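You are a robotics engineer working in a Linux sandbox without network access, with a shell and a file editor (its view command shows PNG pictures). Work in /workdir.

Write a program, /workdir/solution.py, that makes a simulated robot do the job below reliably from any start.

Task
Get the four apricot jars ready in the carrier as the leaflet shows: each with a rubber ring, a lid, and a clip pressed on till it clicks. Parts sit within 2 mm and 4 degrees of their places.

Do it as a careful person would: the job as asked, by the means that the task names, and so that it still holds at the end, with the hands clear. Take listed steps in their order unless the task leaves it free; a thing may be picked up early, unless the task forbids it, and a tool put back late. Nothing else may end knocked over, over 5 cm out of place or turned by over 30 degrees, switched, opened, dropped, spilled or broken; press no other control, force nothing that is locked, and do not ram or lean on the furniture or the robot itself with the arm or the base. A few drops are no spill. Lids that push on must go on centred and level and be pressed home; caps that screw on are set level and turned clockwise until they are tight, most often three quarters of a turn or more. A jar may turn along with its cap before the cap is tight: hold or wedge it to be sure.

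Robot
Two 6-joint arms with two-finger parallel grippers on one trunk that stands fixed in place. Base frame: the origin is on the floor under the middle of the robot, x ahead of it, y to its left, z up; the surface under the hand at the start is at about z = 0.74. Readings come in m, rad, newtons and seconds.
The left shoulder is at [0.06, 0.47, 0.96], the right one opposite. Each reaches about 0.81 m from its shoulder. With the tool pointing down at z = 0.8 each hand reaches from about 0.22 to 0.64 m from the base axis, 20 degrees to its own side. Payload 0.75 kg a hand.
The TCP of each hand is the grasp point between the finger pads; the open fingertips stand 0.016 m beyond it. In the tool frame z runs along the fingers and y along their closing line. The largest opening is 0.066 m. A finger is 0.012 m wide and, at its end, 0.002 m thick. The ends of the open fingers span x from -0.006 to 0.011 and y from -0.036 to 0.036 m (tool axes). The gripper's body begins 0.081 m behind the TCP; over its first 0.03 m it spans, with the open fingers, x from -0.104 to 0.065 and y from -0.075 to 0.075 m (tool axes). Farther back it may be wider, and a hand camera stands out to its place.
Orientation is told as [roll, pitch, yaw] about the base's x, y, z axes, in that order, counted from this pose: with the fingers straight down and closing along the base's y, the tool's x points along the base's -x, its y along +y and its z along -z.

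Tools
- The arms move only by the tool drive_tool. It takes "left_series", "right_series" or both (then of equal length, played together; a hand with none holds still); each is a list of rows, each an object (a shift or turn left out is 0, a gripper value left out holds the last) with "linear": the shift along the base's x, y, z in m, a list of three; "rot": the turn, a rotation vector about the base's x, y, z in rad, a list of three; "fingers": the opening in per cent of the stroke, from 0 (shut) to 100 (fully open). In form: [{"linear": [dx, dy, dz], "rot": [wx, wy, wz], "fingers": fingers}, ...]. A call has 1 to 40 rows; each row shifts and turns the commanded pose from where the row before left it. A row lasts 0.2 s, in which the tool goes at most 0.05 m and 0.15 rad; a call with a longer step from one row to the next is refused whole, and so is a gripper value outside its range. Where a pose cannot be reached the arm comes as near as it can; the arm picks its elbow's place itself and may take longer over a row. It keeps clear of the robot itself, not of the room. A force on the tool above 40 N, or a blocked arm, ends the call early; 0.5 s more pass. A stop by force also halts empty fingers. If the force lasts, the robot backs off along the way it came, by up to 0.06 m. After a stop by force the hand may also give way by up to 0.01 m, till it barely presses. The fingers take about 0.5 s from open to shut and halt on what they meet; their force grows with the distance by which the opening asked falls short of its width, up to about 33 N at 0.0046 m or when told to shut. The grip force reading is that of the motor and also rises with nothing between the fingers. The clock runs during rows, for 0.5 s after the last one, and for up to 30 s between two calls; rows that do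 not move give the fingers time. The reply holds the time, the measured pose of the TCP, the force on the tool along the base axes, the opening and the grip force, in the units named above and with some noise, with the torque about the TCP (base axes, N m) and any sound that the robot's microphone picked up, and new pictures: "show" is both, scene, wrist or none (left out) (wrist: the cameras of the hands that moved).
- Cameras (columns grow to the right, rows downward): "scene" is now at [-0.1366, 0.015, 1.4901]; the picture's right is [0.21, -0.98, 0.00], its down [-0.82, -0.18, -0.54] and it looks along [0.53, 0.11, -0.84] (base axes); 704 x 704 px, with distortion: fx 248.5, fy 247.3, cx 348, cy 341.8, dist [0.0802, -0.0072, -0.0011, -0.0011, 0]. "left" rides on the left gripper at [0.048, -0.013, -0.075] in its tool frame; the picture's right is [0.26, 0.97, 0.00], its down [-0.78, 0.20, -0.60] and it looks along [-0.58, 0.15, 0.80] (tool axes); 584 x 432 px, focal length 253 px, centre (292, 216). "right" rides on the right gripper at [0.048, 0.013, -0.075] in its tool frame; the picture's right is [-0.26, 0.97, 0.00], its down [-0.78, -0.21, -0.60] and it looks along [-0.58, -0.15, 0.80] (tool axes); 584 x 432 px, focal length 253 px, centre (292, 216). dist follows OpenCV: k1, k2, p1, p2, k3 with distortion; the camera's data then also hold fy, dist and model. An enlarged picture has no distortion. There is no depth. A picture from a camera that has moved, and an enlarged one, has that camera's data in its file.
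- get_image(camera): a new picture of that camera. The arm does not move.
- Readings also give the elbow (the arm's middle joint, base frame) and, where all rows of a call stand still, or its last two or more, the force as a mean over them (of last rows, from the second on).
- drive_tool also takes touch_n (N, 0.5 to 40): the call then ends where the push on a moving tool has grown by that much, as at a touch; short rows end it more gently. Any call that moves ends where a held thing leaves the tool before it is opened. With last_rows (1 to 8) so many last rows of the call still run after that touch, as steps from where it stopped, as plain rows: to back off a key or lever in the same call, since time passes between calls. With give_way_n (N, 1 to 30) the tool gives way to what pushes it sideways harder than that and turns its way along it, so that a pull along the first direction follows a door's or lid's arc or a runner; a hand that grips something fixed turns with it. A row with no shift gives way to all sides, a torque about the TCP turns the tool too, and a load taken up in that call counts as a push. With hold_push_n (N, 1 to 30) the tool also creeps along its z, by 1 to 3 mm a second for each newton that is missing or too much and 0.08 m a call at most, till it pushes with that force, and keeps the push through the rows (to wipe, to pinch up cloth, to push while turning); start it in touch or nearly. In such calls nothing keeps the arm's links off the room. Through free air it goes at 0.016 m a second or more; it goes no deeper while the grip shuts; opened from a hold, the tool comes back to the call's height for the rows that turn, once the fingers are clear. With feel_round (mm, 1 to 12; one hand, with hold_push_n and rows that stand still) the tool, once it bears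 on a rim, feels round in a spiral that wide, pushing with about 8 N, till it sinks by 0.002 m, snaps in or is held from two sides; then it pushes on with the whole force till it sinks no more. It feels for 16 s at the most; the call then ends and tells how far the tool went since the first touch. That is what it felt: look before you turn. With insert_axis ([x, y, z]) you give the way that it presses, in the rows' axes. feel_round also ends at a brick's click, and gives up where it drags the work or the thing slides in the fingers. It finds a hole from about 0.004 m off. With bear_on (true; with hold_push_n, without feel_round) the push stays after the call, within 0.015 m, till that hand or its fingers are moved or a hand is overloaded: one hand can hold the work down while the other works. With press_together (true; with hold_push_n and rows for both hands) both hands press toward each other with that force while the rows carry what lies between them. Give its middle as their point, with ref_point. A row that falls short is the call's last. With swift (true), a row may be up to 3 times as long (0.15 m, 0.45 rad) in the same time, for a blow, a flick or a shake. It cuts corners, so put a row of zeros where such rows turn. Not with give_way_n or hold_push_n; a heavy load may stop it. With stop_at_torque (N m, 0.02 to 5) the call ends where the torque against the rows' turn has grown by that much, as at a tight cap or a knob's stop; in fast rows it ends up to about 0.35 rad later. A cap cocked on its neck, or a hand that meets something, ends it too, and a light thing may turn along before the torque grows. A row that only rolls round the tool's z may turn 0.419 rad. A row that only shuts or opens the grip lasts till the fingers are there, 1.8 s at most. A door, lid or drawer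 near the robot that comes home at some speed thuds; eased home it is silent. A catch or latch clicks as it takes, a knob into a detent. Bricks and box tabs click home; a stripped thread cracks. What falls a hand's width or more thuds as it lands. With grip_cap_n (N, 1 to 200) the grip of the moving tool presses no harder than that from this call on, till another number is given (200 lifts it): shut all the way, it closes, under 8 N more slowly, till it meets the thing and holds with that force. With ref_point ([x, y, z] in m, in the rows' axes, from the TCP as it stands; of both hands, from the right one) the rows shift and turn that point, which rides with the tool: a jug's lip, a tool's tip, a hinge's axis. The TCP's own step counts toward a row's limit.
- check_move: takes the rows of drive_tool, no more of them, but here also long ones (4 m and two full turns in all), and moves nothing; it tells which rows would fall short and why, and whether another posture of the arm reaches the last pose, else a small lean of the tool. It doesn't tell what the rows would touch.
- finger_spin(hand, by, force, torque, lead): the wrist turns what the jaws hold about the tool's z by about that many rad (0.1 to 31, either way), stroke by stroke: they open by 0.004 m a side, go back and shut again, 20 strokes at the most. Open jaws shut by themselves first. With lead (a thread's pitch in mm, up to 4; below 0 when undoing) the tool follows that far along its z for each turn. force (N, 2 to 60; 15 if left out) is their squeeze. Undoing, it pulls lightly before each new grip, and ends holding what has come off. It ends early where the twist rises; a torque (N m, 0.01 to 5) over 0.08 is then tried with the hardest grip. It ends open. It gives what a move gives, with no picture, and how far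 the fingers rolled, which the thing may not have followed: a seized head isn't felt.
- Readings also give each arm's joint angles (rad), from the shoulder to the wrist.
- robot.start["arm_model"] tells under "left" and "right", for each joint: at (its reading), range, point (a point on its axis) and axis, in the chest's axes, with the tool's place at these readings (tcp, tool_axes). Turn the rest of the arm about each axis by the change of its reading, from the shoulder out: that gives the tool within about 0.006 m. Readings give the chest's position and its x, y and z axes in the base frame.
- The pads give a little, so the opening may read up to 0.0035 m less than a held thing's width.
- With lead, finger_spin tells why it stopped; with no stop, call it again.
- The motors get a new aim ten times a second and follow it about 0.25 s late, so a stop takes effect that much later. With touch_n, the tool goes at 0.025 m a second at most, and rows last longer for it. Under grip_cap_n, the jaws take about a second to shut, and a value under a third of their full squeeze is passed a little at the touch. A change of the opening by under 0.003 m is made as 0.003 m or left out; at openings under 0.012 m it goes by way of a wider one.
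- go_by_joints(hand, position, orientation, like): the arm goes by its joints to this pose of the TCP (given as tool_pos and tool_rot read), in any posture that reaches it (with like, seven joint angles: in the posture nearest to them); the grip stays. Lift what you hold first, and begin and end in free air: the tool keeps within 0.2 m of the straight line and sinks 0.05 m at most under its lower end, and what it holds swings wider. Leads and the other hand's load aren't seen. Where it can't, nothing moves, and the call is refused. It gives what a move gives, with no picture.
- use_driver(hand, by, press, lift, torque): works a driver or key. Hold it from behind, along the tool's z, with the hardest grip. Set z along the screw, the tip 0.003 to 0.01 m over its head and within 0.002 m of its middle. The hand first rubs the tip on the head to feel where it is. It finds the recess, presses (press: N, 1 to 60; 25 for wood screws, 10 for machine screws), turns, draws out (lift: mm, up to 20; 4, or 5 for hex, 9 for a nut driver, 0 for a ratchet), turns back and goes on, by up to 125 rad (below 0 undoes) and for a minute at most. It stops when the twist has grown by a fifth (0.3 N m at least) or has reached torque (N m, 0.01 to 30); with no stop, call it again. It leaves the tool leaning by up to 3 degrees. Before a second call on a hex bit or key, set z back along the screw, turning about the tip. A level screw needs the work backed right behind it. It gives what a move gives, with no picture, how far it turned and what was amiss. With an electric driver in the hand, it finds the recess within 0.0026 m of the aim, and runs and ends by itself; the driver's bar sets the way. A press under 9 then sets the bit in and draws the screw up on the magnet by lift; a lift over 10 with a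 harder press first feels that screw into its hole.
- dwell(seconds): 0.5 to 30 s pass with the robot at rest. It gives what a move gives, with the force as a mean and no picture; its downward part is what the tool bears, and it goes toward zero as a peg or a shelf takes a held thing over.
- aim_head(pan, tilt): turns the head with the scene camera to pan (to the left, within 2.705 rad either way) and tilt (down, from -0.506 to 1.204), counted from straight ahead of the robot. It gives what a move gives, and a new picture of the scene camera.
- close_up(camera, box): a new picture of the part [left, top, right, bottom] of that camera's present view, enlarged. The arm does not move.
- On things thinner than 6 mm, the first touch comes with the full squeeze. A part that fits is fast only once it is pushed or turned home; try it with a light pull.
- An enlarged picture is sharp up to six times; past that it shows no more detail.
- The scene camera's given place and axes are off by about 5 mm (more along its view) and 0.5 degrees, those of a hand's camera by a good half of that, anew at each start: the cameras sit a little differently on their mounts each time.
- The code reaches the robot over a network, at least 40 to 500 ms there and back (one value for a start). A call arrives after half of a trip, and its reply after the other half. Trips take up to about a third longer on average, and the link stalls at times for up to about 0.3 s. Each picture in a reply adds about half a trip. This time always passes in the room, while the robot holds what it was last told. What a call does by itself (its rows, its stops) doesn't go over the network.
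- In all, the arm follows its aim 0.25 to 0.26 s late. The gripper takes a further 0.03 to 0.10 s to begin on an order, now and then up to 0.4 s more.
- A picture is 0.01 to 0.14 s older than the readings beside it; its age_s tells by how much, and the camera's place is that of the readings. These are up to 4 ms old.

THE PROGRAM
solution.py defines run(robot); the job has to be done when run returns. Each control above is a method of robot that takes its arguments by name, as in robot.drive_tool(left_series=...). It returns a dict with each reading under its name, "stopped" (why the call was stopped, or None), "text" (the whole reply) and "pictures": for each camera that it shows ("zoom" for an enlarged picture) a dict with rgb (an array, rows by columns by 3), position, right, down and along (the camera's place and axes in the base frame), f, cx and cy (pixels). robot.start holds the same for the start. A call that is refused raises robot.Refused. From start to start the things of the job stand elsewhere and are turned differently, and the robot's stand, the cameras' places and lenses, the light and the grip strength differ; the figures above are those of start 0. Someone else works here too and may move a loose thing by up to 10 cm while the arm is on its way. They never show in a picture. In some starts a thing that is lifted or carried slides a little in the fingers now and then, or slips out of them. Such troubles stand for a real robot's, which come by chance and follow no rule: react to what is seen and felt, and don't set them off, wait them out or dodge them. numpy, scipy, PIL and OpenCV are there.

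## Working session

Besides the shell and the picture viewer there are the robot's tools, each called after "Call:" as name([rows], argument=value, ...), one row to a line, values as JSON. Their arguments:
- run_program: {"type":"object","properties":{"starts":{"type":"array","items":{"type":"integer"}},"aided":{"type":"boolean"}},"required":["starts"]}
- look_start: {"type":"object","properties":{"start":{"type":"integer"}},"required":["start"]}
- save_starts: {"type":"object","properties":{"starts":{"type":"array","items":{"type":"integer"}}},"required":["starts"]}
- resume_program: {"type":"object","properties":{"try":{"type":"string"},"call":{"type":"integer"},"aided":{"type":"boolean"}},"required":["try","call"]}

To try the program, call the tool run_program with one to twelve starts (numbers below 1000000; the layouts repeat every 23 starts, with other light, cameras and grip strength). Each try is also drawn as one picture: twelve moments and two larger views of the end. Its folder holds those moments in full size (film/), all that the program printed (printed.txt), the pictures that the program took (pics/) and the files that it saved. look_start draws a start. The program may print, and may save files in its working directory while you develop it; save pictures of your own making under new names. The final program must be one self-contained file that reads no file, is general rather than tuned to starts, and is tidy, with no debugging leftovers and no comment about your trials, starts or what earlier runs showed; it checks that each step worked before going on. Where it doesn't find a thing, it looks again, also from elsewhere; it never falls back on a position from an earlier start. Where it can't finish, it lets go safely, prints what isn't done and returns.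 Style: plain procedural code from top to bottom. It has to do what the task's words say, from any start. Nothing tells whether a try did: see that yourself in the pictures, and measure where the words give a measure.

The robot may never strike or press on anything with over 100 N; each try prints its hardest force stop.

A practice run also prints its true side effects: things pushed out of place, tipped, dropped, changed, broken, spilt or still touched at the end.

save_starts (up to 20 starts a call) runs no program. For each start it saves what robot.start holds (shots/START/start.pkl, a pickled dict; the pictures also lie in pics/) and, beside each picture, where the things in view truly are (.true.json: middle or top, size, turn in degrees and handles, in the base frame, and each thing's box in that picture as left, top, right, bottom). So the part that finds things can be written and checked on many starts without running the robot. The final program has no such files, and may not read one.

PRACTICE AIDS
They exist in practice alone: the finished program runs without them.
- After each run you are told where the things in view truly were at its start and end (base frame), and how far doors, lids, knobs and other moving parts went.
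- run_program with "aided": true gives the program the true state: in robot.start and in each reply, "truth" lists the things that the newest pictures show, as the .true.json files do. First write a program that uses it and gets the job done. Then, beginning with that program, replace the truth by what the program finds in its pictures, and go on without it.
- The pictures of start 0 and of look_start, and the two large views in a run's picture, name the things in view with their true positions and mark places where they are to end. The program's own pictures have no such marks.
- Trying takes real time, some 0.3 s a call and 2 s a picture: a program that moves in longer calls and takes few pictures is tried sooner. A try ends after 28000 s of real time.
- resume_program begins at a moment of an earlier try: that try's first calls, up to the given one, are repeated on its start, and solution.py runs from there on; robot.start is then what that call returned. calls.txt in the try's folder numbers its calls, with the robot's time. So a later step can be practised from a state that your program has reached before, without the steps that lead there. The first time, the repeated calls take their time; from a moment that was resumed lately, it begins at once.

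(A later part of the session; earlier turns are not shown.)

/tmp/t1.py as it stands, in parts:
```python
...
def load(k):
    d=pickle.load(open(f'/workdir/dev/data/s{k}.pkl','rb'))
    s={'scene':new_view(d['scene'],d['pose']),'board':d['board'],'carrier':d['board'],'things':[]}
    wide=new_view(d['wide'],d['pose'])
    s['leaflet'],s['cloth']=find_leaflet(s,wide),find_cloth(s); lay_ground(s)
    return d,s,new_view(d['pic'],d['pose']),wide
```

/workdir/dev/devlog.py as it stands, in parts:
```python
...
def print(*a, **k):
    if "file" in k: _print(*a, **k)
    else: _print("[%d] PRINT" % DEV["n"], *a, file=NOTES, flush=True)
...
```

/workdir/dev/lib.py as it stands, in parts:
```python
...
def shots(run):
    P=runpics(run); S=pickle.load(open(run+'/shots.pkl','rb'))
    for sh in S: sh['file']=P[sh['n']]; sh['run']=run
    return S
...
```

```bash
cd /workdir; cat src/f_scene.py
```

```text
# ---------------------------------------------------------------- the relief: how high things stand over the table

RELIEF_CORNER, RELIEF_SIZE = np.array([0.1, -0.8]), np.array([600, 1070])
PLATFORM_EDGE = np.array([0.19, 0, 0.92])
MARGINS = (0.0015, 0.0045, 0.012, 0.027)
NEAR, WIDE = 2, 3


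def cells_of(points):
    cells = ((points[..., :2] - RELIEF_CORNER) / CELL).astype(np.int32).clip(0, RELIEF_SIZE - 1)
    return cells[..., 0], cells[..., 1]


def heaped(heights, bodies):
    for points in bodies:
        np.maximum.at(heights, cells_of(points), points[:, 2].astype(np.float32))
    return heights


def body_of(thing):
    return carry(thing["pose"], KINDS[thing["kind"]]["body"])


def centre_of(thing):
    return carry(thing["pose"], KINDS[thing["kind"]]["centre"])[0]


def relief_of(s, without=None, floor=0.0):
    """The heights of all but one thing, widened by each of the margins."""
    heights = heaped(np.maximum(s["ground"], floor), [body_of(thing) for thing in s["things"] if thing is not without])
    discs = [cv2.getStructuringElement(cv2.MORPH_ELLIPSE, (2 * round(margin / CELL) + 1,) * 2) for margin in MARGINS]
    return np.stack([cv2.dilate(heights, disc) for disc in discs], -1)


def clearance(relief, poses, points):
    """How far a body stays above the relief at each pose, for each of the margins."""
    parts = np.array_split(poses, 1 + len(poses) * len(points) // 100000)
    return np.vstack([(world[..., 2:] - relief[cells_of(world)]).min(1) for world in (carry(part, points) for part in parts)])


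def rested(s, thing, eye):
    """The thing's pose, slid along the line of sight until it rests on the ground."""
    way = unit(centre_of(thing) - eye)
    poses = shift(*np.outer(way, np.arange(-0.04, 0.0401, 0.001))) @ thing["pose"]
    free = clearance(s["ground"][..., None], poses, KINDS[thing["kind"]]["body"][::5])[:, 0] > -0.001
    return poses[np.flatnonzero(free)[-1]] if free.any() and not free[-1] else thing["pose"]


# ---------------------------------------------------------------- finding the board and what stands around it

TABLE_GUESS = 0.74
SURVEYED = np.array([[x, y, z] for x, z in ((-0.29, 0), (0.30, 0.06)) for y in (-0.52, 0.60)])


def plan_view(view, height):
    """A view laid flat at a height: the logarithms of red, green and blue, and the place of each relief cell."""
    places = np.stack(grid(*[low + (np.arange(0, size, 2) + 1) * CELL for low, size in zip(RELIEF_CORNER, RELIEF_SIZE)],
                           [height]), -1).reshape(*RELIEF_SIZE // 2, 3)
    return *cv2.split(np.log(sample(view["image"], project(view, places)) + 5)), places


def turn_head(s, point):
    way = point - s["scene"]["pose"][:3, 3]
    picture = command(s, "aim_head", pan=float(np.arctan2(way[1], way[0])),
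                      tilt=float(np.arctan2(-way[2], np.hypot(*way[:2]))))["pictures"]["scene"]
    s["scene"] = new_view(picture, stated_pose(picture))


def carrier_guess(s):
    """The middle of the dark green patch of the carrier's size that lies within the arms' reach."""
    red, green, blue, places = plan_view(s["scene"], TABLE_GUESS + 0.02)
    greenness = cv2.blur(np.clip(green - 0.75 * red - 0.25 * blue, 0, 0.4), (60, 60))
    greenness *= (np.abs(places[..., :2] - [0.52, 0]) < [0.28, 0.5]).all(-1)
    return places[np.unravel_index(greenness.argmax(), greenness.shape)] * [1, 1, 0] + (TABLE_GUESS - TABLE) * Z


def search_level(view, shape, pose, steps, cell):
    """The best of a grid of level shifts and turns of a pose."""
    x, y, yaw = grid(*[np.arange(-count, count + 1) * step for step, count in steps])
    poses = shift(*(pose[:3, 3] + np.c_[x, y, 0 * x]).T) @ spin(2, yaw) @ shift(*-pose[:3, 3]) @ pose
    return poses[score_poses(view, outline_in(view, shape, pose, 200), poses, cell).argmax()]


def find_board(s):
    """Finds the board, and corrects the scene camera so that the board lies level in it."""
    for aim in ([0.55, 0, TABLE_GUESS], [0.55, 0.25, TABLE_GUESS], [0.55, -0.25, TABLE_GUESS]):
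        turn_head(s, np.array(aim))
        board = shift(*carrier_guess(s))
        wide = scene_view(s, around(board[:3, 3], 0.44))
        board = search_level(wide, board_shape, board, [(0.007, 7), (0.007, 7), (2 * DEG, 8)], 4)
        board = search_level(wide, board_shape, board, [(0.002, 5), (0.002, 5), (0.5 * DEG, 5)], 2)
        spread = [0.01] * 3 + [0.02] * 3
        board = fit_pose([wide], board_shape, board, spread, (5, 4, 3, 2))[0]
        board, _, share, _ = fit_pose([stitched_view(s, carry(board, SURVEYED))], board_shape, board, spread, (4, 3, 2, 1.5, 1.5))
        if share > 0.4:
            s["board"] = s["carrier"] = shift(*board[:3, 3]) @ spin(2, np.arctan2(board[1, 0], board[0, 0]))
            s["scene"]["pose"] = wide["pose"] = s["board"] @ inv(board) @ s["scene"]["pose"]
            s["leaflet"], s["cloth"] = find_leaflet(s, wide), find_cloth(s)
            s["last seen"] = s["board"][:3, 3]
            return lay_ground(s)
    raise Mishap("the carrier is not found")


def find_leaflet(s, view):
    """The leaflet that leans behind the board."""
    pose = s["board"] @ shift(MAT_FAR + 0.04, 0, TABLE) @ spin(1, LEAFLET_LEAN)
    pose = search_level(view, leaflet_shape, pose, [(0.006, 6), (0.006, 25), (2 * DEG, 3)], 3)
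    return fit_pose([view], leaflet_shape, pose, [0.01, 0.01, 0.0005, 0.002, 0.02, 0.05], (4, 3, 2, 1.5))[0]


def find_cloth(s):
    """Points on a heap over each large red patch on the table."""
    table = s["board"][2, 3] + TABLE
    red, green, blue, places = plan_view(s["scene"], table)
    patch = ((red - green) - (green - blue) > 0.35).astype(np.uint8)
    patch = cv2.morphologyEx(cv2.morphologyEx(patch, cv2.MORPH_OPEN, np.ones((7, 7))), cv2.MORPH_CLOSE, np.ones((5, 5)))
    places[..., 2] += np.minimum(0.008 + 2.5 * CELL * cv2.distanceTransform(patch, cv2.DIST_L2, 3), 0.08)
    return places[patch > 0]


def lay_ground(s):
    table = np.full(RELIEF_SIZE, s["board"][2, 3] + TABLE, np.float32)
    table[:cells_of(PLATFORM_EDGE)[0]] = PLATFORM_EDGE[2]
    s["ground"] = heaped(table, [carry(s["board"], board_body()), carry(s["carrier"], carrier_body()),
                                 carry(s["leaflet"], leaflet_body()), s["cloth"]])


# ---------------------------------------------------------------- finding the parts

def sweep(view, kind, height, region, cell):
    """Slides a kind of part, in all the ways it may lie, over a region of a view; gives the likely poses."""
    model, found = KINDS[kind], []
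    mixes, side = mixes_of(model["shape"](Z)), max(8, round(0.09 * view["f"] / cell))
    pad = side + round(0.07 * pixels_per_metre(view, region.mean(0)) / cell)
    maps = np.where(view["hidden"][cell // 2::cell, cell // 2::cell], UNSEEN_SCORE, edge_maps(view, mixes, cell))
    busy = maps.max(0) > 1.5 * UNSEEN_SCORE
    maps = np.pad(maps, ((0, 0), (pad, pad), (pad, pad)), constant_values=UNSEEN_SCORE)
    windows = np.lib.stride_tricks.sliding_window_view(maps, (side, side), (1, 2))
    corners = np.clip(project(view, region), 0, view["size"]) / cell
    tiles = zip(*grid(*[range(int(low), int(high), side) for low, high in zip(corners.min(0), corners.max(0))]))
    tiles = [np.array([x, y]) for x, y in tiles
             if busy[max(0, y - side // 4):y + side * 5 // 4, max(0, x - side // 4):x + side * 5 // 4].sum() > 0.7 * side]
    for lies in model["lies"]:
        lies = lies @ shift(*-model["centre"])
        lift = height - carry(lies[0], model["body"])[:, 2].min()
        for tile in tiles:
            scores = []
            for pose in shift(*point_at(view, (tile + side // 2 + 0.5) * cell, lift)) @ lies:
                layer, *places = map_places(view, outline_in(view, model["shape"], pose, 60), pose, mixes, cell)
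                row, column = [np.clip(at + pad - side // 2, 0, size - 1) for at, size in zip(places, windows.shape[1:])]
                scores.append(windows[layer, row, column].sum(0, np.float32) / (255 * len(layer)))
            best, which = np.max(scores, 0), np.argmax(scores, 0)
            found += [(best[row, column], shift(*point_at(view, (tile + [column, row] + 0.5) * cell, lift)) @ lies[which[row, column]])
                      for row, column in np.argwhere((best >= cv2.dilate(best, np.ones((7, 7)))) & (best > 0.36))]
    return [pose for _, pose in sorted(found, key=lambda item: -item[0])]


def merit(view, kind, pose):
    """How clearly a view shows a part at a pose (0 to 1)."""
    view = cropped(view, carry(pose, KINDS[kind]["centre"])[0], KINDS[kind]["size"])
    outline = outline_in(view, KINDS[kind]["shape"], pose)
    _, _, offsets, shown = match_edges(view, outline, pose, 1.5)
    share = ((np.abs(offsets) < 0.9).sum() + UNSEEN_SCORE / 255 * (len(outline) - shown)) / len(outline)
    return (share + score_poses(view, outline, pose[None], 1)[0]) / 2


def refined(view, kind, pose, slack=1.0, turn=0.08):
    """The pose nearby that suits the view best. A round part keeps its turn about its own axis."""
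    model = KINDS[kind]
    pivot = carry(pose, model["centre"])[0]
    view = cropped(view, pivot, model["size"] + 0.01 * slack)
    cell = max(2, round(0.0015 * slack * pixels_per_metre(view, pivot)))
    spread = slack * np.array([0.002] * 3 + [turn] * 3)
    found = search_pose(view, model["shape"], pose, pivot, spread, sorted({cell, (cell + 1) // 2, 2, 1})[::-1])
    found = fit_pose([view], model["shape"], found, 2 * spread, (2, 1.5, 1.5))[0]
    back = inv(found) @ pose
    return found if kind == "clip" else found @ spin(2, np.arctan2(back[1, 0] - back[0, 1], back[0, 0] + back[1, 1]))


def new_thing(kind, pose):
    return {"kind": kind, "pose": pose, "pocket": None, "clicked": False,
            "failed": np.zeros((len(HANDS), len(GRIPS[kind]), len(SPINS[kind])))}


def overlap(thing, other):
    return np.hypot(*(centre_of(thing) - centre_of(other))[:2]) < (0.02 if thing["kind"] == "clip" else 0.045)


def surveyed(s, point):
    place = carry(inv(s["board"]), point)[0, :2]
    return (place > SURVEYED[0, :2]).all() and (place < SURVEYED[-1, :2] - [0, 0.035]).all()


def of_kind(s, kind):
    return [thing for thing in s["things"] if thing["kind"] == kind]


def discover(s, view, kind, region, cell):
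    """Adds the missing parts of a kind that a view shows, the clearest first."""
    shape, eye = KINDS[kind]["shape"], view["pose"][:3, 3]
    guesses = [{"kind": kind, "pose": pose} for pose in sweep(view, kind, s["board"][2, 3], region, cell)]
    guesses, tried = [guess for guess in guesses if surveyed(s, centre_of(guess))][:600], []
    while len(of_kind(s, kind)) < len(POCKETS):
        rest = hiding(view, [body_of(thing)[::9] for thing in of_kind(s, kind)])
        guesses.sort(key=lambda guess: -score_poses(rest, outline_in(view, shape, guess["pose"], 60), guess["pose"][None], cell)[0])
        tried += [new_thing(kind, refined(view, kind, guess["pose"])) for guess in guesses[:16]]
        taken = of_kind(s, kind) + [mirage for mirage in s["mirages"] if mirage["kind"] == kind]
        guesses, tried = guesses[16:], [thing for thing in tried if not any(overlap(thing, other) for other in taken)]
        merits = [merit(screened(s, view, thing), kind, thing["pose"]) for thing in tried]
        if max(merits, default=0) < KINDS[kind]["least merit"]:
            break
        thing = tried.pop(np.argmax(merits))
        thing["pose"] = rested(s, thing, eye)
        s["things"].append(thing)
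        note("found", kind, where(s, thing), round(max(merits), 2), quiet=not s["tries"])


def screened(s, view, subject=None):
    """The view with the jars that stand before a subject (or before the board) marked as hidden."""
    eye, axis = view["pose"][:3, 3], view["pose"][:3, 2]
    reach = np.inf if subject is None else np.linalg.norm(centre_of(subject) - eye)
    return hiding(view, [body_of(jar)[::9] for jar in of_kind(s, "jar") if jar is not subject
                         and np.linalg.norm(centre_of(jar) - eye) < reach and (centre_of(jar) - eye) @ axis > 0.06
                         and not (subject and np.hypot(*(centre_of(jar) - centre_of(subject))[:2]) < 0.02)])


def followed(view, shape, pose, turn):
    """The pose of a flat thing that may have been pushed aside; the old one if the view does not show it."""
    found, _, share, _ = fit_pose([view], shape, pose, [0.01, 0.01, 1e-5, 1e-5, 1e-5, turn], (3, 2, 1.5))
    if share > 0.42:
        return found
    found = search_level(view, shape, pose, [(0.004, 27), (0.004, 27), (2 * DEG, 6)], 4)
    found, _, share, hits = fit_pose([view], shape, found, [0.01, 0.01, 1e-5, 1e-5, 1e-5, 0.03], (8, 6, 4, 3, 2, 1.5))
    note("SEARCHED", shape.__name__, share, hits, mm(gap(pose, found)))
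    return found if share > 0.55 and hits > 30 else pose


def follow_board(s, view):
    """Takes it into account if the board, or the carrier on it, has been pushed aside."""
    board = followed(view, board_shape, s["board"], 0.03)
    board = board if apart(s["board"], board, 0.1) > 0.0008 else s["board"]
    carrier = followed(view, carrier_shape, board @ inv(s["board"]) @ s["carrier"], 1e-5)
    note("board moved", mm(gap(s["board"], board)), "carrier", mm(gap(s["carrier"], carrier)), quiet=apart(s["carrier"], carrier) < 0.0005)
    for thing in s["things"]:
        step = board @ inv(s["board"]) if thing["pocket"] is None else carrier @ inv(s["carrier"])
        thing["pose"] = step @ thing["pose"]
    s["board"], s["carrier"] = board, carrier
    lay_ground(s)


def stack_on(s, pocket):
    """The parts that sit in a pocket, from the jar up."""
    return [thing for kind in KINDS for thing in of_kind(s, kind) if thing["pocket"] == pocket]


def seated(s, kind, pocket):
    return next((thing for thing in stack_on(s, pocket) if thing["kind"] == kind), None)


def seat_pose(s, kind, pocket):
    """Where a part is to sit: a jar in the middle of its pocket, any other part in the middle of what bears it."""
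    pose = s["carrier"] @ shift(*POCKETS[pocket] + KINDS[kind]["seat"] * Z) @ spin(2, np.pi / 2)
    if kind != "jar":
        pose[:2, 3] = np.mean([seated(s, base, pocket)["pose"][:2, 3] for base in KINDS[kind]["bases"]], 0)
    return pose


def over_pocket(s, thing, pocket):
    return np.hypot(*(centre_of(thing) - seat_pose(s, "jar", pocket)[:3, 3])[:2]) < 0.04


def open_stacks(s):
    """The pockets that hold a jar, and on which no loose part lies."""
    return [pocket for pocket in range(len(POCKETS)) if stack_on(s, pocket)
            and not any(thing["pocket"] is None and over_pocket(s, thing, pocket) for thing in s["things"])]


def shift_stack(s, pocket, step):
    for thing in stack_on(s, pocket):
        thing["pose"] = shift(*step[:2]) @ thing["pose"]


def fit_seated(view, kind, pose):
    """Fits a part that sits level at a known height; gives what fit_pose gives."""
    shape = potted_jar_shape if kind == "jar" else KINDS[kind]["shape"]
    spread = np.array([0.0015, 0.0015, 5e-5, 1e-4, 1e-4, 0.04 if kind == "clip" else 1e-4])
    cell = max(2, round(0.001 * pixels_per_metre(view, pose[:3, 3])))
    found = search_pose(view, shape, pose, pose[:3, 3], spread, (cell, (cell + 1) // 2, 1))
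    return fit_pose([view], shape, found, 2 * spread, (2, 1.5, 1.5), pose)


def review_stack(s, view, pocket):
    """Measures the top part in a pocket. The jar shows under a ring, and a clip that has clicked is centred on it."""
    jar, top = stack_on(s, pocket)[0], stack_on(s, pocket)[-1]
    view = cropped(screened(s, view, jar), centre_of(jar), 0.08)
    pose = fit_seated(view, top["kind"], seat_pose(s, top["kind"], pocket))[0]
    top["merit"], before = merit(view, top["kind"], pose), top["pose"]
    if top["merit"] > top["least merit"]:
        if top["kind"] == "ring":
            jar["pose"] = fit_seated(view, "jar", seat_pose(s, "jar", pocket))[0]
        if top["clicked"]:
            shift_stack(s, pocket, pose[:3, 3] - jar["pose"][:3, 3])
        top["pose"] = pose
    note("SEAT", top["kind"], pocket, "%.2f" % top["merit"], seat_note(s, top, pocket), quiet=top["merit"] > top["least merit"] and not fresh(top, before))


def free_spots(s, view):
    """Places on the table before the board where the view shows nothing, those between the arms first."""
    edges = edge_maps(view, [ANY], 2).max(0)
    spots = [np.array([s["board"][0, 3] - x, y, s["board"][2, 3] + TABLE]) for x in (0.18, 0.215) for y in np.arange(-0.28, 0.29, 0.07)]
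    patch = np.multiply.outer(np.arange(0, 0.051, 0.002), spokes(100)).reshape(-1, 3)
    return sorted([spot for spot in spots if (sample(edges, project(view, spot + patch)[None] / 2) > 100).mean() < 0.005],
                  key=lambda spot: abs(spot[1]))


def survey(s):
    """Brings the list of things up to date with the scene camera."""
    view = stitched_view(s, carry(s["board"], SURVEYED))
    stacks = [body_of(thing)[::9] for thing in s["things"] if thing["pocket"] is not None]
    follow_board(s, hiding(screened(s, view), stacks))
    for pocket in open_stacks(s):
        review_stack(s, view, pocket)
    s["spots"] = free_spots(s, view)
    carrier = [0.066 * spokes(16) + pocket for pocket in POCKETS] + [0.037 * spokes(16) + pocket + POCKET_DEPTH * Z for pocket in POCKETS]
    view = hiding(view, [carry(s["leaflet"], LEAFLET_CORNERS), carry(s["carrier"], np.vstack(carrier))], 0.004)
    view = hiding(view, [s["cloth"] * [1, 1, 0] + (s["board"][2, 3] + TABLE) * Z] * (len(s["cloth"]) > 0), 0.008)
    view = hiding(view, stacks)
    for kind, model in KINDS.items():
        for thing in of_kind(s, kind):
            pose = fit_pose([view], model["shape"], thing["pose"], [0.002] * 3 + [0.05] * 3, (4, 3, 2, 1.5))[0]
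            open_view = screened(s, view, thing)
            covered = sample(open_view["hidden"], project(view, body_of(thing)[None, ::9]), cv2.INTER_NEAREST).mean()
            if thing["pocket"] is None and covered < 0.5 and merit(open_view, kind, pose) < model["least merit"]:
                note("gone", kind, where(s, thing), merit(open_view, kind, pose))
                forget(s, thing)
        if len(of_kind(s, kind)) < len(POCKETS):
            discover(s, view, kind, carry(s["board"], SURVEYED), 2)
        view = hiding(view, [body_of(thing)[::9] for thing in of_kind(s, kind)])


def forget(s, thing):
    s["things"] = [other for other in s["things"] if other is not thing]
```

```bash
cd /workdir; cat src/h_plan.py src/g_travel.py
```

```text
# ---------------------------------------------------------------- choosing grips
#
# A grip is the tool's pose in a part's frame. It comes in as many versions as the part has turns about its
# axis that change nothing. A part that no grip takes from where it lies to its seat goes by way of the table.

PAD = np.array([0.0035, 0, 0.009])
TIP_CORNERS = np.array([[FINGER[0, 1], 0, FINGER[0, 0]], [FINGER[0, 2], 0, FINGER[0, 0]]])
RING_WALL = np.array([0, -(RING_INNER + RING_OUTER) / 2, 0])
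NARROW = 0.016
HOP_COST, HAUL_COST = 3.0, 5.0


def new_grip(tool, width, cost=0.0, seats=True):
    return {"tool": tool, "width": width, "opening": STROKE if width > NARROW else NARROW, "cost": cost, "seats": seats}


def pad_grip(point, azimuth, tilt):
    return leaning(point, azimuth, tilt) @ shift(*-PAD)


def tip_grip(point, tilt, roll=0.0):
    """A grip with the lowest corner of the fingertips at the height of a point, and about over it."""
    tool = leaning(point, 0, tilt, roll)
    corners = carry(tool, TIP_CORNERS)
    low, lead = corners[corners[:, 2].argmin()], 0.6 * min(1, abs(tilt) / (30 * DEG))
    return shift(point[0] - lead * low[0] - (1 - lead) * corners[:, 0].mean(), 0, point[2] - low[2]) @ tool


def clip_grip(point, tilt):
    """A grip with the pads across the clip's length, and with the fingertips short of its far rim."""
    tool, side = pad_grip(point, np.pi / 2, tilt), np.sign(np.sin(tilt))
    beyond = (side * carry(tool, TIP_CORNERS)[:, 1]).max() - CLIP_HALF_WIDTH + 0.0008
    return shift(0, -side * max(0, beyond) * (abs(np.sin(tilt)) > 0.4), 0) @ tool


ALL_ROUND = np.r_[-165:181:15, 38, 52, 128, 142, -38, -52, -128, -142] * DEG
LEANS = np.array([-38, -28, -15, 0, 12, 22, 30, 37, 43, 48, 53]) * DEG
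GRIPS = {
    "jar": [new_grip(pad_grip(height * Z, 0, tilt), 2 * JAR_RADIUS, cost)
            for height, cost in ((0.06, 0), (0.045, 0.3), (0.026, 1)) for tilt in ALL_ROUND],
    "ring": [new_grip(tip_grip(RING_WALL - (RING_HALF - 0.0003) * Z, tilt * np.cos(roll), roll), RING_OUTER - RING_INNER)
             for tilt in LEANS for roll in (0, np.pi)],
    "lid": [new_grip(tip_grip(0.0025 * Z, tilt), 0.053) for tilt in LEANS],
    "clip": [new_grip(clip_grip(-0.006 * Z, tilt), 0.061) for tilt in ALL_ROUND]
    + [new_grip(clip_grip([x, 0, -0.010], side * tilt * DEG), 0, 2.5, False)
       for x in (-0.03, 0.03) for side in (-1, 1) for tilt in (75, 90, 105)],
}
SPINS = {"jar": turns(24), "ring": turns(24), "lid": turns(24), "clip": turns(2)}

# How a part lies when it is put on the table in between.
STOPOVER_LIES = {"jar": np.vstack([turns(1), turns(12) @ ON_SIDE]), "ring": turns(1), "lid": turns(1), 
                 "clip": np.vstack([turns(18) @ ON_SIDE, turns(3, np.pi) @ UPSIDE_DOWN])}


def ring_over(height, forward):
    """A ring over its seat, with its wall at a height over the lip, and its far side dipped."""
    return shift(0, forward, JAR_HEIGHT - FLANGE_TOP + height) @ shift(*RING_WALL) @ spin(0, -8 * DEG) @ shift(*-RING_WALL)


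# The poses, counted from its seat, by which each kind of part goes on.
WAYS_ON = {"jar": shift(0, 0, [0.032, 0.008, 0.001]),
           "ring": np.array([ring_over(0.016, 0.002), ring_over(0.008, 0.001), ring_over(0.003, -0.0003)]),
           "lid": shift(0, 0, [0.02, 0.009, 0.001]),
           "clip": shift(0, 0, [0.031, 0.013, 0.002])}


def levelled(kind, pose):
    """A round part's pose, turned about its axis until its x axis is level."""
    return pose if kind == "clip" or abs(pose[2, 2]) > 0.9999 else pose @ spin(2, np.arctan2(-pose[2, 0], pose[2, 1]))


def tool_costs(arm, relief, tools, opening, weight, overload=np.inf):
    """What speaks against each tool pose: the arm's posture and load, the hand's lean and the want of room."""
    costs = np.full(len(tools), np.inf)
    at = np.flatnonzero((tools[:, 2, 2] < -0.25) & (np.abs(tools[:, 2, 1]) < 0.5))
    if len(at):
        q = joints_for(arm, tools[at])
        excess = shoulder_torque(arm["hand"], q, weight) - SHOULDER_LIMIT
        costs[at] = (posture_costs(q) + (1 + tools[at, 2, 2]) ** 2 * 3 + 8 * tools[at, 2, 1] ** 2
                     + np.where(joint_room(joints_for(arm, shift(0, 0, 0.035) @ tools[at])) > 0, 0, np.inf)
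                     + np.where(excess > 0, overload + 3 * excess, 0))
        at = at[np.isfinite(costs[at])]
    if len(at):
        costs[at] += np.where(clearance(relief, tools[at], hand_body(opening)) > -0.0012, 0, [np.inf, 2.5, 0.6, 0]).sum(1)
    return costs


def easiest(s, tools, opening, weight=0.0, costs=0.0):
    """The arm and the tool pose, out of many, against which the least speaks."""
    relief = relief_of(s)
    costs = costs + np.array([tool_costs(s[hand], relief, tools, opening, weight, HAUL_COST) for hand in HANDS])
    if np.isinf(costs.min()):
        raise Mishap("neither hand reaches there")
    hand, which = np.unravel_index(costs.argmin(), costs.shape)
    return s[HANDS[hand]], tools[which]


def grip_costs(s, relief, kind, pose, way=np.eye(4), overload=np.inf):
    """The cost of each version of each grip for each arm, on a part at a pose."""
    grips, model = GRIPS[kind], KINDS[kind]
    tools = (levelled(kind, pose) @ SPINS[kind] @ way)[None] @ np.array([grip["tool"] for grip in grips])[:, None]
    costs = np.full((len(HANDS), *tools.shape[:2]), np.inf)
    for opening in {grip["opening"] for grip in grips}:
        same = [grip["opening"] == opening for grip in grips]
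        for k, hand in enumerate(HANDS):
            some = tool_costs(s[hand], relief, tools[same].reshape(-1, 4, 4), opening, model["weight"], overload)
            costs[k, same] = some.reshape(-1, tools.shape[1])
    overhang = np.linalg.norm((carry(tools, PAD[None]) - carry(pose, model["centre"]))[..., 0, :2], axis=-1)
    return costs + 30 * model["weight"] * overhang + np.array([grip["cost"] for grip in grips])[:, None] / 2


def stopovers(s, relief, kind, held=None):
    """Poses on free parts of the table in which a part can be put down, or else just as it is held."""
    model, table = KINDS[kind], s["board"][2, 3] + TABLE
    patch = np.multiply.outer((0, 0.025, 0.045), spokes(16))
    spots = [spot for spot in s["spots"] if relief[cells_of(spot + patch)].max() < table + 0.001]
    lies = STOPOVER_LIES[kind] if held is None else np.vstack([STOPOVER_LIES[kind], turns(12) @ shift(*-held[:3, 3]) @ held])
    lies = lies @ shift(*-model["centre"])
    lies = shift(0, 0, -carry(lies, model["body"])[..., 2].min(1)) @ lies
    return [shift(*spot) @ lie for spot in spots[:6] for lie in lies]


def plan_hop(s, things, pocket):
    """The first move of the cheapest way to bring one of some things of a kind to its seat; None if there is no way."""
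    kind, relief = things[0]["kind"], relief_of(s, things[0] if len(things) == 1 else None)
    goals = [seat_pose(s, kind, pocket)]
    ends = grip_costs(s, relief, kind, goals[0], WAYS_ON[kind][-1]).min(2)[None]
    ends[..., [not grip["seats"] for grip in GRIPS[kind]]] = np.inf
    starts = np.array([grip_costs(s, relief_of(s, thing), kind, thing["pose"], overload=HAUL_COST) + thing["failed"]
                       for thing in things])
    onward = np.zeros(1)
    if things[0]["pocket"] is None and (starts.min(3) + ends).min() > HOP_COST + 1:
        goals += stopovers(s, relief, kind)
        ends = np.concatenate([ends, *[grip_costs(s, relief, kind, goal).min(2)[None] for goal in goals[1:]]])
        hops = (ends[:, None] + ends[None]).min((2, 3)) + HOP_COST
        onward = np.r_[0, np.full(len(goals) - 1, np.inf)]
        for _ in range(3):
            onward = np.minimum(onward, (hops + onward).min(1))
    totals = starts.min(3)[:, None] + ends + onward[:, None, None]
    thing, goal, hand, grip = np.unravel_index(totals.argmin(), totals.shape)
    if np.isinf(totals.min()):
        return None
    version = starts[thing, hand, grip].argmin()
    tool = levelled(kind, things[thing]["pose"]) @ SPINS[kind][version] @ GRIPS[kind][grip]["tool"]
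    return {"thing": things[thing], "arm": s[HANDS[hand]], "grip": GRIPS[kind][grip], "tool": tool, "goal": goals[goal],
            "pocket": pocket if goal == 0 else None, "choice": (hand, grip, version), "cost": totals.min()}


def plan_pinch(s, jar, part):
    """A grip on a jar's flange that pushes a ring or a lid, which is just as wide, flush with it."""
    offset = (carry(part["pose"], 0.012 * Z)[0] - centre_of(jar)) * [1, 1, 0]
    pinches = np.array([tip_grip((FLANGE_TOP - 0.006) * Z, tilt) for tilt in LEANS])
    tools = (shift(*jar["pose"][:3, 3] + offset / 3) @ SPINS["jar"][:, None] @ pinches).reshape(-1, 4, 4)
    left_over = np.abs(np.cross(tools[:, :3, 1], offset)[:, 2])
    arm, tool = easiest(s, tools, STROKE, KINDS["jar"]["weight"], left_over / 0.0004)
    return {"thing": jar, "arm": arm, "grip": new_grip(inv(jar["pose"]) @ tool, 2 * FLANGE_RADIUS), "tool": tool,
            "goal": jar["pose"], "choice": None}


# ---------------------------------------------------------------- getting about

def swept_body(arm, opening=None):
    """Points on the hand and on what it holds, in the tool's frame."""
    body = hand_body(arm["opening"] if opening is None else opening)
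    if arm["load"] is None:
        return body
    held = KINDS[arm["load"]["kind"]]["body"]
    return np.vstack([body, carry(arm["hold"], held[::1 + len(held) // 250])])


def raised(arm, q, height, pull):
    """The joints for a tool pose that lies higher, and nearer to the shoulder by a share of that."""
    tool = tool_at(arm, q)
    toward = unit((SHOULDER[arm["hand"]] - tool[:3, 3]) * [1, 1, 0])
    return np.clip(joints_for(arm, shift(*height * (Z + pull * toward)) @ tool), JOINT_LOW - 0.02, JOINT_HIGH + 0.02)


def travel(s, arm, goal, opening=None, floor=0.0):
    """Goes to a posture by the lowest way that leaves ample room, or else just enough: up, across and down."""
    relief, body = relief_of(s, arm["load"], floor), swept_body(arm, opening)
    if parked(arm):
        regain_aim(s, arm)

    def room(start, end):
        q = np.linspace(start, end, int(np.abs(end - start).max() / 0.025) + 2)
        torques = shoulder_torque(arm["hand"], q, burden(arm))
        overloaded = (torques[1:] > SHOULDER_LIMIT + 0.15).any() and end[1] < start[1]
        return clearance(relief, tool_at(arm, q), body) - arm["doubt"] - overloaded

    def rungs(q):
        found = [(0, q, room(q, q)[0])]
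        for height, pull in zip(*grid((0.03, 0.06, 0.09, 0.12, 0.16, 0.21), (0.4, 0))):
            up = raised(arm, q, height, pull)
            way = room(q, up)
            if way[:, NEAR].min() > min(way[0, NEAR] - 0.002, 0.008):
                found.append((height, up, way[-1]))
        return found

    ways = [(a + b, up, down, np.minimum(over_start, over_goal))
            for ups in [rungs(arm["q"])] for b, down, over_goal in rungs(goal) for a, up, over_start in ups]
    for margin, spare in ((WIDE, 0.025), (NEAR, 0.012)):
        for _, up, down, ends in sorted(ways, key=lambda way: way[0]):
            if ends[margin] > spare and room(up, down)[:, margin].min() > spare:
                corners = [q for q, end in ((up, arm["q"]), (down, goal)) if q is not end]
                return move(s, arm, [q for q in corners for _ in range(2)] + [goal], fingers=opening)
    raise Mishap("no clear way for the %s arm" % arm["hand"])


def way_out(tool):
    """The direction along the pads that is nearest to straight up."""
    return unit(Z - tool[2, 1] * tool[:3, 1])


def lifted(tool, height):
    return shift(*np.multiply.outer(way_out(tool), height)) @ tool


def clear_above(s, arm, tool, opening=None):
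    """The lowest pose over a tool pose from which the arm can travel."""
    tools = lifted(tool, np.arange(0, 0.2, 0.006))
    room = clearance(relief_of(s, arm["load"]), tools, swept_body(arm, opening))[:, NEAR]
    return tools[(room > 0.014 + arm["doubt"]).argmax()]


def approach(s, arm, tool, opening=None):
    travel(s, arm, joints_for(arm, clear_above(s, arm, tool, opening)), opening)
    glide(s, arm, tool)


def withdraw(s, arm):
    """Lifts the hand straight out from among the things."""
    for _ in range(4):
        tool = clear_above(s, arm, tool_now(arm))
        if apart(tool, tool_now(arm)) < 0.007:
            return
        glide(s, arm, tool)
    raise Mishap("the %s hand does not come free" % arm["hand"])


def haul(s, arm):
    """Drags a load that is too far out to be lifted toward the shoulder, with its near end raised like a sledge's."""
    tool = tool_now(arm)
    if shoulder_torque(arm["hand"], arm["q"], burden(arm)) > SHOULDER_LIMIT:
        inward = unit((SHOULDER[arm["hand"]] - tool[:3, 3]) * [1, 1, 0])
        tools = np.array([nudged(tool, np.r_[far * inward, min(7 * far, 0.2) * np.cross(inward, Z)])
                          for far in np.arange(0.01, 0.2, 0.01)])
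        rise = np.maximum.accumulate(0.003 - clearance(relief_of(s, arm["load"]), tools, swept_body(arm))[:, 0])
        q = joints_for(arm, shift(0, 0, rise) @ tools)
        end = (shoulder_torque(arm["hand"], q, burden(arm)) < SHOULDER_LIMIT - 0.3).argmax()
        if rise[end] > 0.045:
            raise Mishap("there is no room to draw the %s nearer" % arm["load"]["kind"])
        move(s, arm, q[:end + 1], 0.3)
        note("hauled", end + 1, mm(rise[:end + 1]), mm(gap(tool_at(arm, q[end]), tool_now(arm))), last(arm))


def park_joints(hand):
    side = np.sign(SHOULDER[hand][1])
    return solve_joints(hand, leaning([0.26, 0.53 * side, 1.08], 0.3 * side, 0.15))


def parked(arm):
    return np.abs(arm["q"] - park_joints(arm["hand"])).max() < 0.1


def park(s, arm, floor=0.0):
    if not parked(arm):
        withdraw(s, arm)
        travel(s, arm, park_joints(arm["hand"]), floor=floor)


def posture_costs(q):
    """Infinite where a joint is out of range, and high where the arm is stretched or the wrist is awkward."""
    strains = [8 * (q[..., 1] - 1.08), 5 * (0.95 - q[..., 2]), np.abs(q[..., 3]) - 1.2, 2 * (0.6 - q[..., 4]),
               np.abs(q[..., 5]) - 2.4]
    return np.where(joint_room(q) > 0, (np.maximum(0, strains) ** 2).sum(0), np.inf)


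def looking_postures(s, arm, points, distances, spare):
    """Postures in the clear from which the hand's camera sees one of some points, above its fingers.

    Gives their joints, and the direction of sight for each.
    """
    which, swing, tilt, roll, distance = grid(range(len(points)), np.arange(-75, 76, 25) * DEG, np.arange(-15, 76, 15) * DEG,
                                              np.arange(0, 360, 30) * DEG, distances)
    targets = points[which]
    tools = leaning(targets.T, bearing(arm["hand"], targets.T) + swing, tilt, roll)
    gaze = (tools @ arm["mount"])[:, :3, :3] @ unit(np.array([0, -0.4, 1]))
    tools[:, :3, 3] -= gaze * distance[:, None] + tools[:, :3, :3] @ arm["mount"][:3, 3]
    q = joints_for(arm, tools)
    good = np.flatnonzero((joint_room(q) > 0.05) & (gaze[:, 2] < -0.55) & (np.abs(q[:, 3]) < 1.8))
    good = good[clearance(relief_of(s), tools[good], hand_body(STROKE))[:, NEAR] > spare + arm["doubt"]]
    return q[good], gaze[good]


# ---------------------------------------------------------------- calibrating the arms

def sight_board(s, view, board, reaches):
    """The board's pose in the frame of a hand's camera, with its weights; None if unclear."""
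    spread = np.array([0.01] * 3 + [0.1] * 3)
    board, information, share, hits = fit_pose([view], board_shape, board, spread, reaches, s["board"])
    if share < 0.35 or hits < 80:
        return None
    covariance = 3 * np.linalg.inv(information + np.diag(spread ** -2))
    weights = np.linalg.cholesky(np.linalg.inv(covariance + np.diag([0.0002 ** 2] * 3 + [0.0005 ** 2] * 3))).T
    return {"q": view["q"], "board": inv(view["pose"]) @ board, "weights": weights}


def fit_errors(s, arm, sightings):
    """Fits the arm's errors to its sightings of the board; gives each sighting's misfit."""
    q = np.array([sighting["q"] for sighting in sightings])

    def misfits(errors):
        cameras = tool_at(arm, q, errors) @ mount(arm, errors)
        return np.concatenate([sighting["weights"] @ gap(s["board"], camera @ sighting["board"])
                               for sighting, camera in zip(sightings, cameras)])

    for width in (30, 10, 4, 2, 2):
        miss, slope = jacobian(misfits, arm["errors"])
        sizes = np.sqrt((miss.reshape(-1, 6) ** 2).mean(1))
        weight = np.repeat(1 / (1 + (sizes / max(width, np.median(sizes))) ** 2) ** 2, 6)
        arm["errors"] = arm["errors"] - np.linalg.solve(
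            slope.T @ (weight[:, None] * slope) + np.diag(ERROR_SIZES ** -2),
            slope.T @ (weight * miss) + arm["errors"] / ERROR_SIZES ** 2)
    return sizes


def calibrate(s, arm, count):
    """Looks at the board from postures as unlike each other as may be, and fits the arm's errors to what is seen."""
    side = np.sign(SHOULDER[arm["hand"]][1])
    q, gaze = looking_postures(s, arm, carry(s["board"], np.array([[-0.03, side * y, 0] for y in (0, 0.1, 0.2)])), (0.22, 0.28), 0.02)
    q = q[gaze[:, 2] < -0.65]
    scaled, chosen = q * [3, 2, 2, 1.5, 1.5, 0.8], [np.abs(q - np.median(q, axis=0)).sum(1).argmin()]
    while len(chosen) < count:
        chosen.append(np.linalg.norm(scaled[:, None] - scaled[chosen], axis=2).min(1).argmax())
    views, sightings, arm["errors"] = [], [], np.zeros(len(ERROR_SIZES))
    for posture in sorted(q[chosen], key=lambda posture: posture[5]):
        travel(s, arm, posture)
        view = hand_view(s, arm)
        board = search_pose(view, board_shape, s["board"], view["pose"][:3, 3], np.array([0.002] * 3 + [0.055] * 3), (5, 3, 2), 2000, 200)
        sightings.append(sight_board(s, view, board, (5, 4, 3, 2, 1.5)))
        views.append(dict(view, maps={}))
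    for reaches in ((3, 2, 1.5), (1.5, 1.5), None):
        sightings = [sighting for sighting in sightings if sighting]
        if len(sightings) < 5:
            return
        sizes = fit_errors(s, arm, sightings)
        sightings = reaches and [sight_board(s, screened(s, dict(view, pose=tool_at(arm, view["q"]) @ mount(arm))), s["board"], reaches)
                                 for view in views]
    note("calibrated", arm["hand"], len(sizes), np.round(np.sort(sizes)[[len(sizes) // 2, -2, -1]], 1))
    if (sizes < 3).sum() >= 8:
        arm["doubt"] = CALIBRATED
```

```bash
cd /workdir; ls runs/039_start48/ runs/039_start48/film; ls runs/039_start48/pics | sed -n 1,400p | tr '\n' ' ' | cut -c1-1500; cat dev/pics.py; python3 - <<'E'
import pickle
S=pickle.load(open('/workdir/runs/039_start48/shots.pkl','rb'))
for s in S:
    T=[t for t in s['truth'] if 'ring' in t['name'] and 'spring' not in t['name']]
    if 300<s['n']<1100: print(s['n'],s['kind'],[(t['centre'],round(t['tilt'])) for t in T])
E
```

```text
runs/039_start48/:
calls.txt
film
film.png
log.pkl
notes.txt
pics
printed.txt
shots.pkl
solution.py
state_1003.pkl
state_1039.pkl
state_106.pkl
state_143.pkl
state_171.pkl
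state_201.pkl
state_238.pkl
state_242.pkl
state_273.pkl
state_296.pkl
state_314.pkl
state_343.pkl
state_353.pkl
state_381.pkl
state_412.pkl
state_42.pkl
state_431.pkl
state_445.pkl
state_464.pkl
state_528.pkl
state_591.pkl
state_654.pkl
state_717.pkl
state_747.pkl
state_75.pkl
state_764.pkl
state_792.pkl
state_825.pkl
state_851.pkl
state_890.pkl
state_9.pkl
state_919.pkl
state_955.pkl
state_976.pkl
views.pkl

runs/039_start48/film:
00_0s.png
01_60s.png
02_126s.png
03_186s.png
04_292s.png
05_468s.png
06_723s.png
07_949s.png
08_1172s.png
09_1373s.png
10_1689s.png
11_2003s.png
000_left.json 000_left.png 000_right.json 000_right.png 000_scene.json 000_scene.png 006_scene.json 006_scene.png 007_zoom.json 007_zoom.png 008_zoom.json 008_zoom.png 009_zoom.json 009_zoom.png 010_zoom.json 010_zoom.png 011_zoom.json 011_zoom.png 012_zoom.json 012_zoom.png 013_zoom.json 013_zoom.png 017_left.json 017_left.png 020_left.json 020_left.png 023_left.json 023_left.png 026_left.json 026_left.png 029_left.json 029_left.png 033_left.json 033_left.png 036_left.json 036_left.png 038_left.json 038_left.png 041_left.json 041_left.png 044_left.json 044_left.png 046_left.json 046_left.png 049_left.json 049_left.png 051_left.json 051_left.png 054_left.json 054_left.png 057_zoom.json 057_zoom.png 058_zoom.json 058_zoom.png 059_zoom.json 059_zoom.png 063_right.json 063_right.png 065_right.json 065_right.png 068_right.json 068_right.png 070_right.json 070_right.png 072_right.json 072_right.png 075_right.json 075_right.png 077_right.json 077_right.png 080_right.json 080_right.png 082_right.json 082_right.png 085_right.json 085_right.png 087_right.json 087_right.png 090_right.json 090_right.png 092_right.json 092_right.png 095_right.json 095_right.png 097_zoom.json 097_zoom.png 098_zoom.json 098_zoom.png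 099_zoom.json 099_zoom.png 1019_zoom.json 1019_zoom.png 1020_zoom.json 1020_zoom.png 1021_zoom.json 1021_zoom.png 103_zoom.json 103_zoom.png 1041_zoom.json 1041_zoom.png 1042_zoom.json 1042_zoom.png 1043_zoom.json 1043_zoom.png 1046_zoom.json 1046_zoom.png 1049_zoom.json 1049_z
exec(open('/workdir/dev/lib.py').read())
run='/workdir/runs/'+sys.argv[1]; P=runpics(run); ims=[]
scale=float(os.environ.get('S',0.6)); cols=int(os.environ.get('C',4))
for a in sys.argv[2:]:
    lo,hi=(map(int,a.split('-'))) if '-' in a else (int(a),int(a))
    for n in sorted(P):
        if lo<=n<=hi:
            im=np.array(Image.open(P[n]).convert('RGB')); f=scale*584/im.shape[1]; im=cv2.resize(im,None,fx=f,fy=f,interpolation=cv2.INTER_AREA)
            cv2.putText(im,str(n),(3,14),0,0.5,(255,255,0),1,cv2.LINE_AA); ims.append(im)
sheet(ims,cols)
303 ring [([0.645, -0.09, 0.761], 0), ([0.645, -0.165, 0.761], 0), ([0.325, -0.002, 0.742], 0), ([0.584, 0.03, 0.847], 0)]
306 ring [([0.645, -0.09, 0.761], 0), ([0.645, -0.165, 0.761], 0), ([0.325, -0.002, 0.742], 0), ([0.584, 0.03, 0.847], 0)]
320 ring [([0.645, -0.09, 0.761], 0), ([0.645, -0.165, 0.761], 0), ([0.554, 0.14, 0.783], 105), ([0.584, 0.03, 0.847], 0)]
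323 ring [([0.645, -0.09, 0.761], 0), ([0.645, -0.165, 0.761], 0), ([0.554, 0.14, 0.783], 105), ([0.584, 0.03, 0.847], 0)]
336 ring [([0.645, -0.09, 0.761], 0), ([0.326, -0.003, 0.761], 1), ([0.554, 0.14, 0.783], 105), ([0.584, 0.03, 0.847], 0)]
350 ring [([0.645, -0.09, 0.761], 0), ([0.351, 0.058, 0.742], 0), ([0.554, 0.14, 0.783], 105), ([0.584, 0.03, 0.847], 0)]
352 ring [([0.645, -0.09, 0.761], 0), ([0.364, 0.087, 0.742], 0), ([0.554, 0.14, 0.783], 105), ([0.584, 0.03, 0.847], 0)]
359 ring [([0.645, -0.09, 0.761], 0), ([0.364, 0.087, 0.742], 0), ([0.554, 0.14, 0.783], 105), ([0.584, 0.03, 0.847], 0)]
362 ring [([0.645, -0.09, 0.761], 0), ([0.364, 0.087, 0.742], 0), ([0.554, 0.14, 0.783], 105), ([0.584, 0.03, 0.847], 0)]
369 ring [([0.645, -0.09, 0.761], 0), ([0.585, 0.122, 0.87], 8), ([0.554, 0.14, 0.783], 105), ([0.584, 0.03, 0.847], 0)]
369 base jar [([0.645, -0.09, 0.761], 0), ([0.585, 0.122, 0.87], 8), ([0.554, 0.14, 0.783], 105), ([0.584, 0.03, 0.847], 0)]
381 ring [([0.645, -0.09, 0.761], 0), ([0.585, 0.119, 0.847], 0), ([0.554, 0.14, 0.783], 105), ([0.584, 0.03, 0.847], 0)]
388 ring [([0.645, -0.09, 0.761], 0), ([0.585, 0.119, 0.847], 0), ([0.554, 0.14, 0.783], 105), ([0.584, 0.03, 0.847], 0)]
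392 ring [([0.645, -0.09, 0.761], 0), ([0.585, 0.119, 0.847], 0), ([0.554, 0.14, 0.783], 105), ([0.584, 0.03, 0.847], 0)]
401 ring [([0.495, 0.029, 0.869], 7), ([0.585, 0.119, 0.847], 0), ([0.554, 0.14, 0.783], 105), ([0.584, 0.03, 0.847], 0)]
401 base jar [([0.495, 0.029, 0.869], 7), ([0.585, 0.119, 0.847], 0), ([0.554, 0.14, 0.783], 105), ([0.584, 0.03, 0.847], 0)]
412 ring [([0.493, 0.029, 0.847], 0), ([0.585, 0.119, 0.847], 0), ([0.554, 0.14, 0.783], 105), ([0.584, 0.03, 0.847], 0)]
723 lid [([0.495, 0.03, 0.847], 0), ([0.585, 0.119, 0.847], 0), ([0.554, 0.14, 0.783], 105), ([0.584, 0.03, 0.847], 0)]
726 lid [([0.495, 0.03, 0.847], 0), ([0.585, 0.119, 0.847], 0), ([0.554, 0.14, 0.783], 105), ([0.584, 0.03, 0.847], 0)]
734 lid [([0.495, 0.03, 0.847], 0), ([0.585, 0.119, 0.847], 0), ([0.554, 0.14, 0.783], 105), ([0.584, 0.03, 0.847], 0)]
734 base jar [([0.495, 0.03, 0.847], 0), ([0.585, 0.119, 0.847], 0), ([0.554, 0.14, 0.783], 105), ([0.584, 0.03, 0.847], 0)]
747 lid [([0.495, 0.03, 0.847], 0), ([0.585, 0.119, 0.847], 0), ([0.554, 0.14, 0.783], 105), ([0.583, 0.029, 0.847], 0)]
771 lid [([0.495, 0.03, 0.847], 0), ([0.585, 0.119, 0.847], 0), ([0.554, 0.14, 0.783], 105), ([0.585, 0.029, 0.847], 0)]
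774 lid [([0.495, 0.03, 0.847], 0), ([0.585, 0.119, 0.847], 0), ([0.554, 0.14, 0.783], 105), ([0.585, 0.029, 0.847], 0)]
785 lid [([0.495, 0.03, 0.847], 0), ([0.585, 0.119, 0.847], 0), ([0.554, 0.14, 0.783], 105), ([0.585, 0.029, 0.847], 0)]
799 lid [([0.495, 0.03, 0.847], 0), ([0.585, 0.119, 0.847], 0), ([0.554, 0.14, 0.783], 105), ([0.585, 0.029, 0.847], 0)]
802 lid [([0.495, 0.03, 0.847], 0), ([0.585, 0.119, 0.847], 0), ([0.554, 0.14, 0.783], 105), ([0.585, 0.029, 0.847], 0)]
814 lid [([0.495, 0.03, 0.847], 0), ([0.585, 0.119, 0.847], 0), ([0.554, 0.14, 0.783], 105), ([0.585, 0.029, 0.847], 0)]
814 base jar [([0.495, 0.03, 0.847], 0), ([0.585, 0.119, 0.847], 0), ([0.554, 0.14, 0.783], 105), ([0.585, 0.029, 0.847], 0)]
825 lid [([0.495, 0.03, 0.847], 0), ([0.586, 0.119, 0.847], 0), ([0.554, 0.14, 0.783], 105), ([0.585, 0.029, 0.847], 0)]
832 lid [([0.495, 0.03, 0.847], 0), ([0.586, 0.119, 0.847], 0), ([0.554, 0.14, 0.783], 105), ([0.585, 0.029, 0.847], 0)]
835 lid [([0.495, 0.03, 0.847], 0), ([0.586, 0.119, 0.847], 0), ([0.554, 0.14, 0.783], 105), ([0.585, 0.029, 0.847], 0)]
842 lid [([0.495, 0.03, 0.847], 0), ([0.586, 0.119, 0.847], 0), ([0.554, 0.14, 0.783], 105), ([0.585, 0.029, 0.847], 0)]
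842 base jar [([0.495, 0.03, 0.847], 0), ([0.586, 0.119, 0.847], 0), ([0.554, 0.14, 0.783], 105), ([0.585, 0.029, 0.847], 0)]
851 lid [([0.495, 0.03, 0.847], 0), ([0.586, 0.119, 0.847], 0), ([0.554, 0.14, 0.783], 105), ([0.585, 0.029, 0.847], 0)]
858 clip [([0.495, 0.03, 0.847], 0), ([0.586, 0.119, 0.847], 0), ([0.554, 0.14, 0.783], 105), ([0.585, 0.029, 0.847], 0)]
861 clip [([0.495, 0.03, 0.847], 0), ([0.586, 0.119, 0.847], 0), ([0.554, 0.14, 0.783], 105), ([0.585, 0.029, 0.847], 0)]
872 clip [([0.495, 0.03, 0.847], 0), ([0.586, 0.119, 0.847], 0), ([0.554, 0.14, 0.783], 105), ([0.585, 0.029, 0.847], 0)]
872 base lid [([0.495, 0.03, 0.847], 0), ([0.586, 0.119, 0.847], 0), ([0.554, 0.14, 0.783], 105), ([0.585, 0.029, 0.847], 0)]
897 clip [([0.495, 0.03, 0.847], 0), ([0.586, 0.119, 0.847], 0), ([0.554, 0.14, 0.783], 105), ([0.584, 0.029, 0.847], 0)]
900 clip [([0.495, 0.03, 0.847], 0), ([0.586, 0.119, 0.847], 0), ([0.554, 0.14, 0.783], 105), ([0.584, 0.029, 0.847], 0)]
907 clip [([0.495, 0.03, 0.847], 0), ([0.586, 0.119, 0.847], 0), ([0.554, 0.14, 0.783], 105), ([0.584, 0.029, 0.847], 0)]
907 base lid [([0.495, 0.03, 0.847], 0), ([0.586, 0.119, 0.847], 0), ([0.554, 0.14, 0.783], 105), ([0.584, 0.029, 0.847], 0)]
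983 clip [([0.495, 0.03, 0.847], 0), ([0.585, 0.119, 0.847], 0), ([0.554, 0.14, 0.783], 105), ([0.584, 0.029, 0.847], 0)]
986 clip [([0.495, 0.03, 0.847], 0), ([0.585, 0.119, 0.847], 0), ([0.554, 0.14, 0.783], 105), ([0.584, 0.029, 0.847], 0)]
995 clip [([0.495, 0.03, 0.847], 0), ([0.585, 0.119, 0.847], 0), ([0.554, 0.14, 0.783], 105), ([0.584, 0.029, 0.847], 0)]
1010 clip [([0.495, 0.03, 0.847], 0), ([0.585, 0.119, 0.847], 0), ([0.554, 0.14, 0.783], 105), ([0.584, 0.029, 0.847], 0)]
1013 clip [([0.495, 0.03, 0.847], 0), ([0.585, 0.119, 0.847], 0), ([0.554, 0.14, 0.783], 105), ([0.584, 0.029, 0.847], 0)]
1020 clip [([0.495, 0.03, 0.847], 0), ([0.585, 0.119, 0.847], 0), ([0.554, 0.14, 0.783], 105), ([0.584, 0.029, 0.847], 0)]
1020 base lid [([0.495, 0.03, 0.847], 0), ([0.585, 0.119, 0.847], 0), ([0.554, 0.14, 0.783], 105), ([0.584, 0.029, 0.847], 0)]
```

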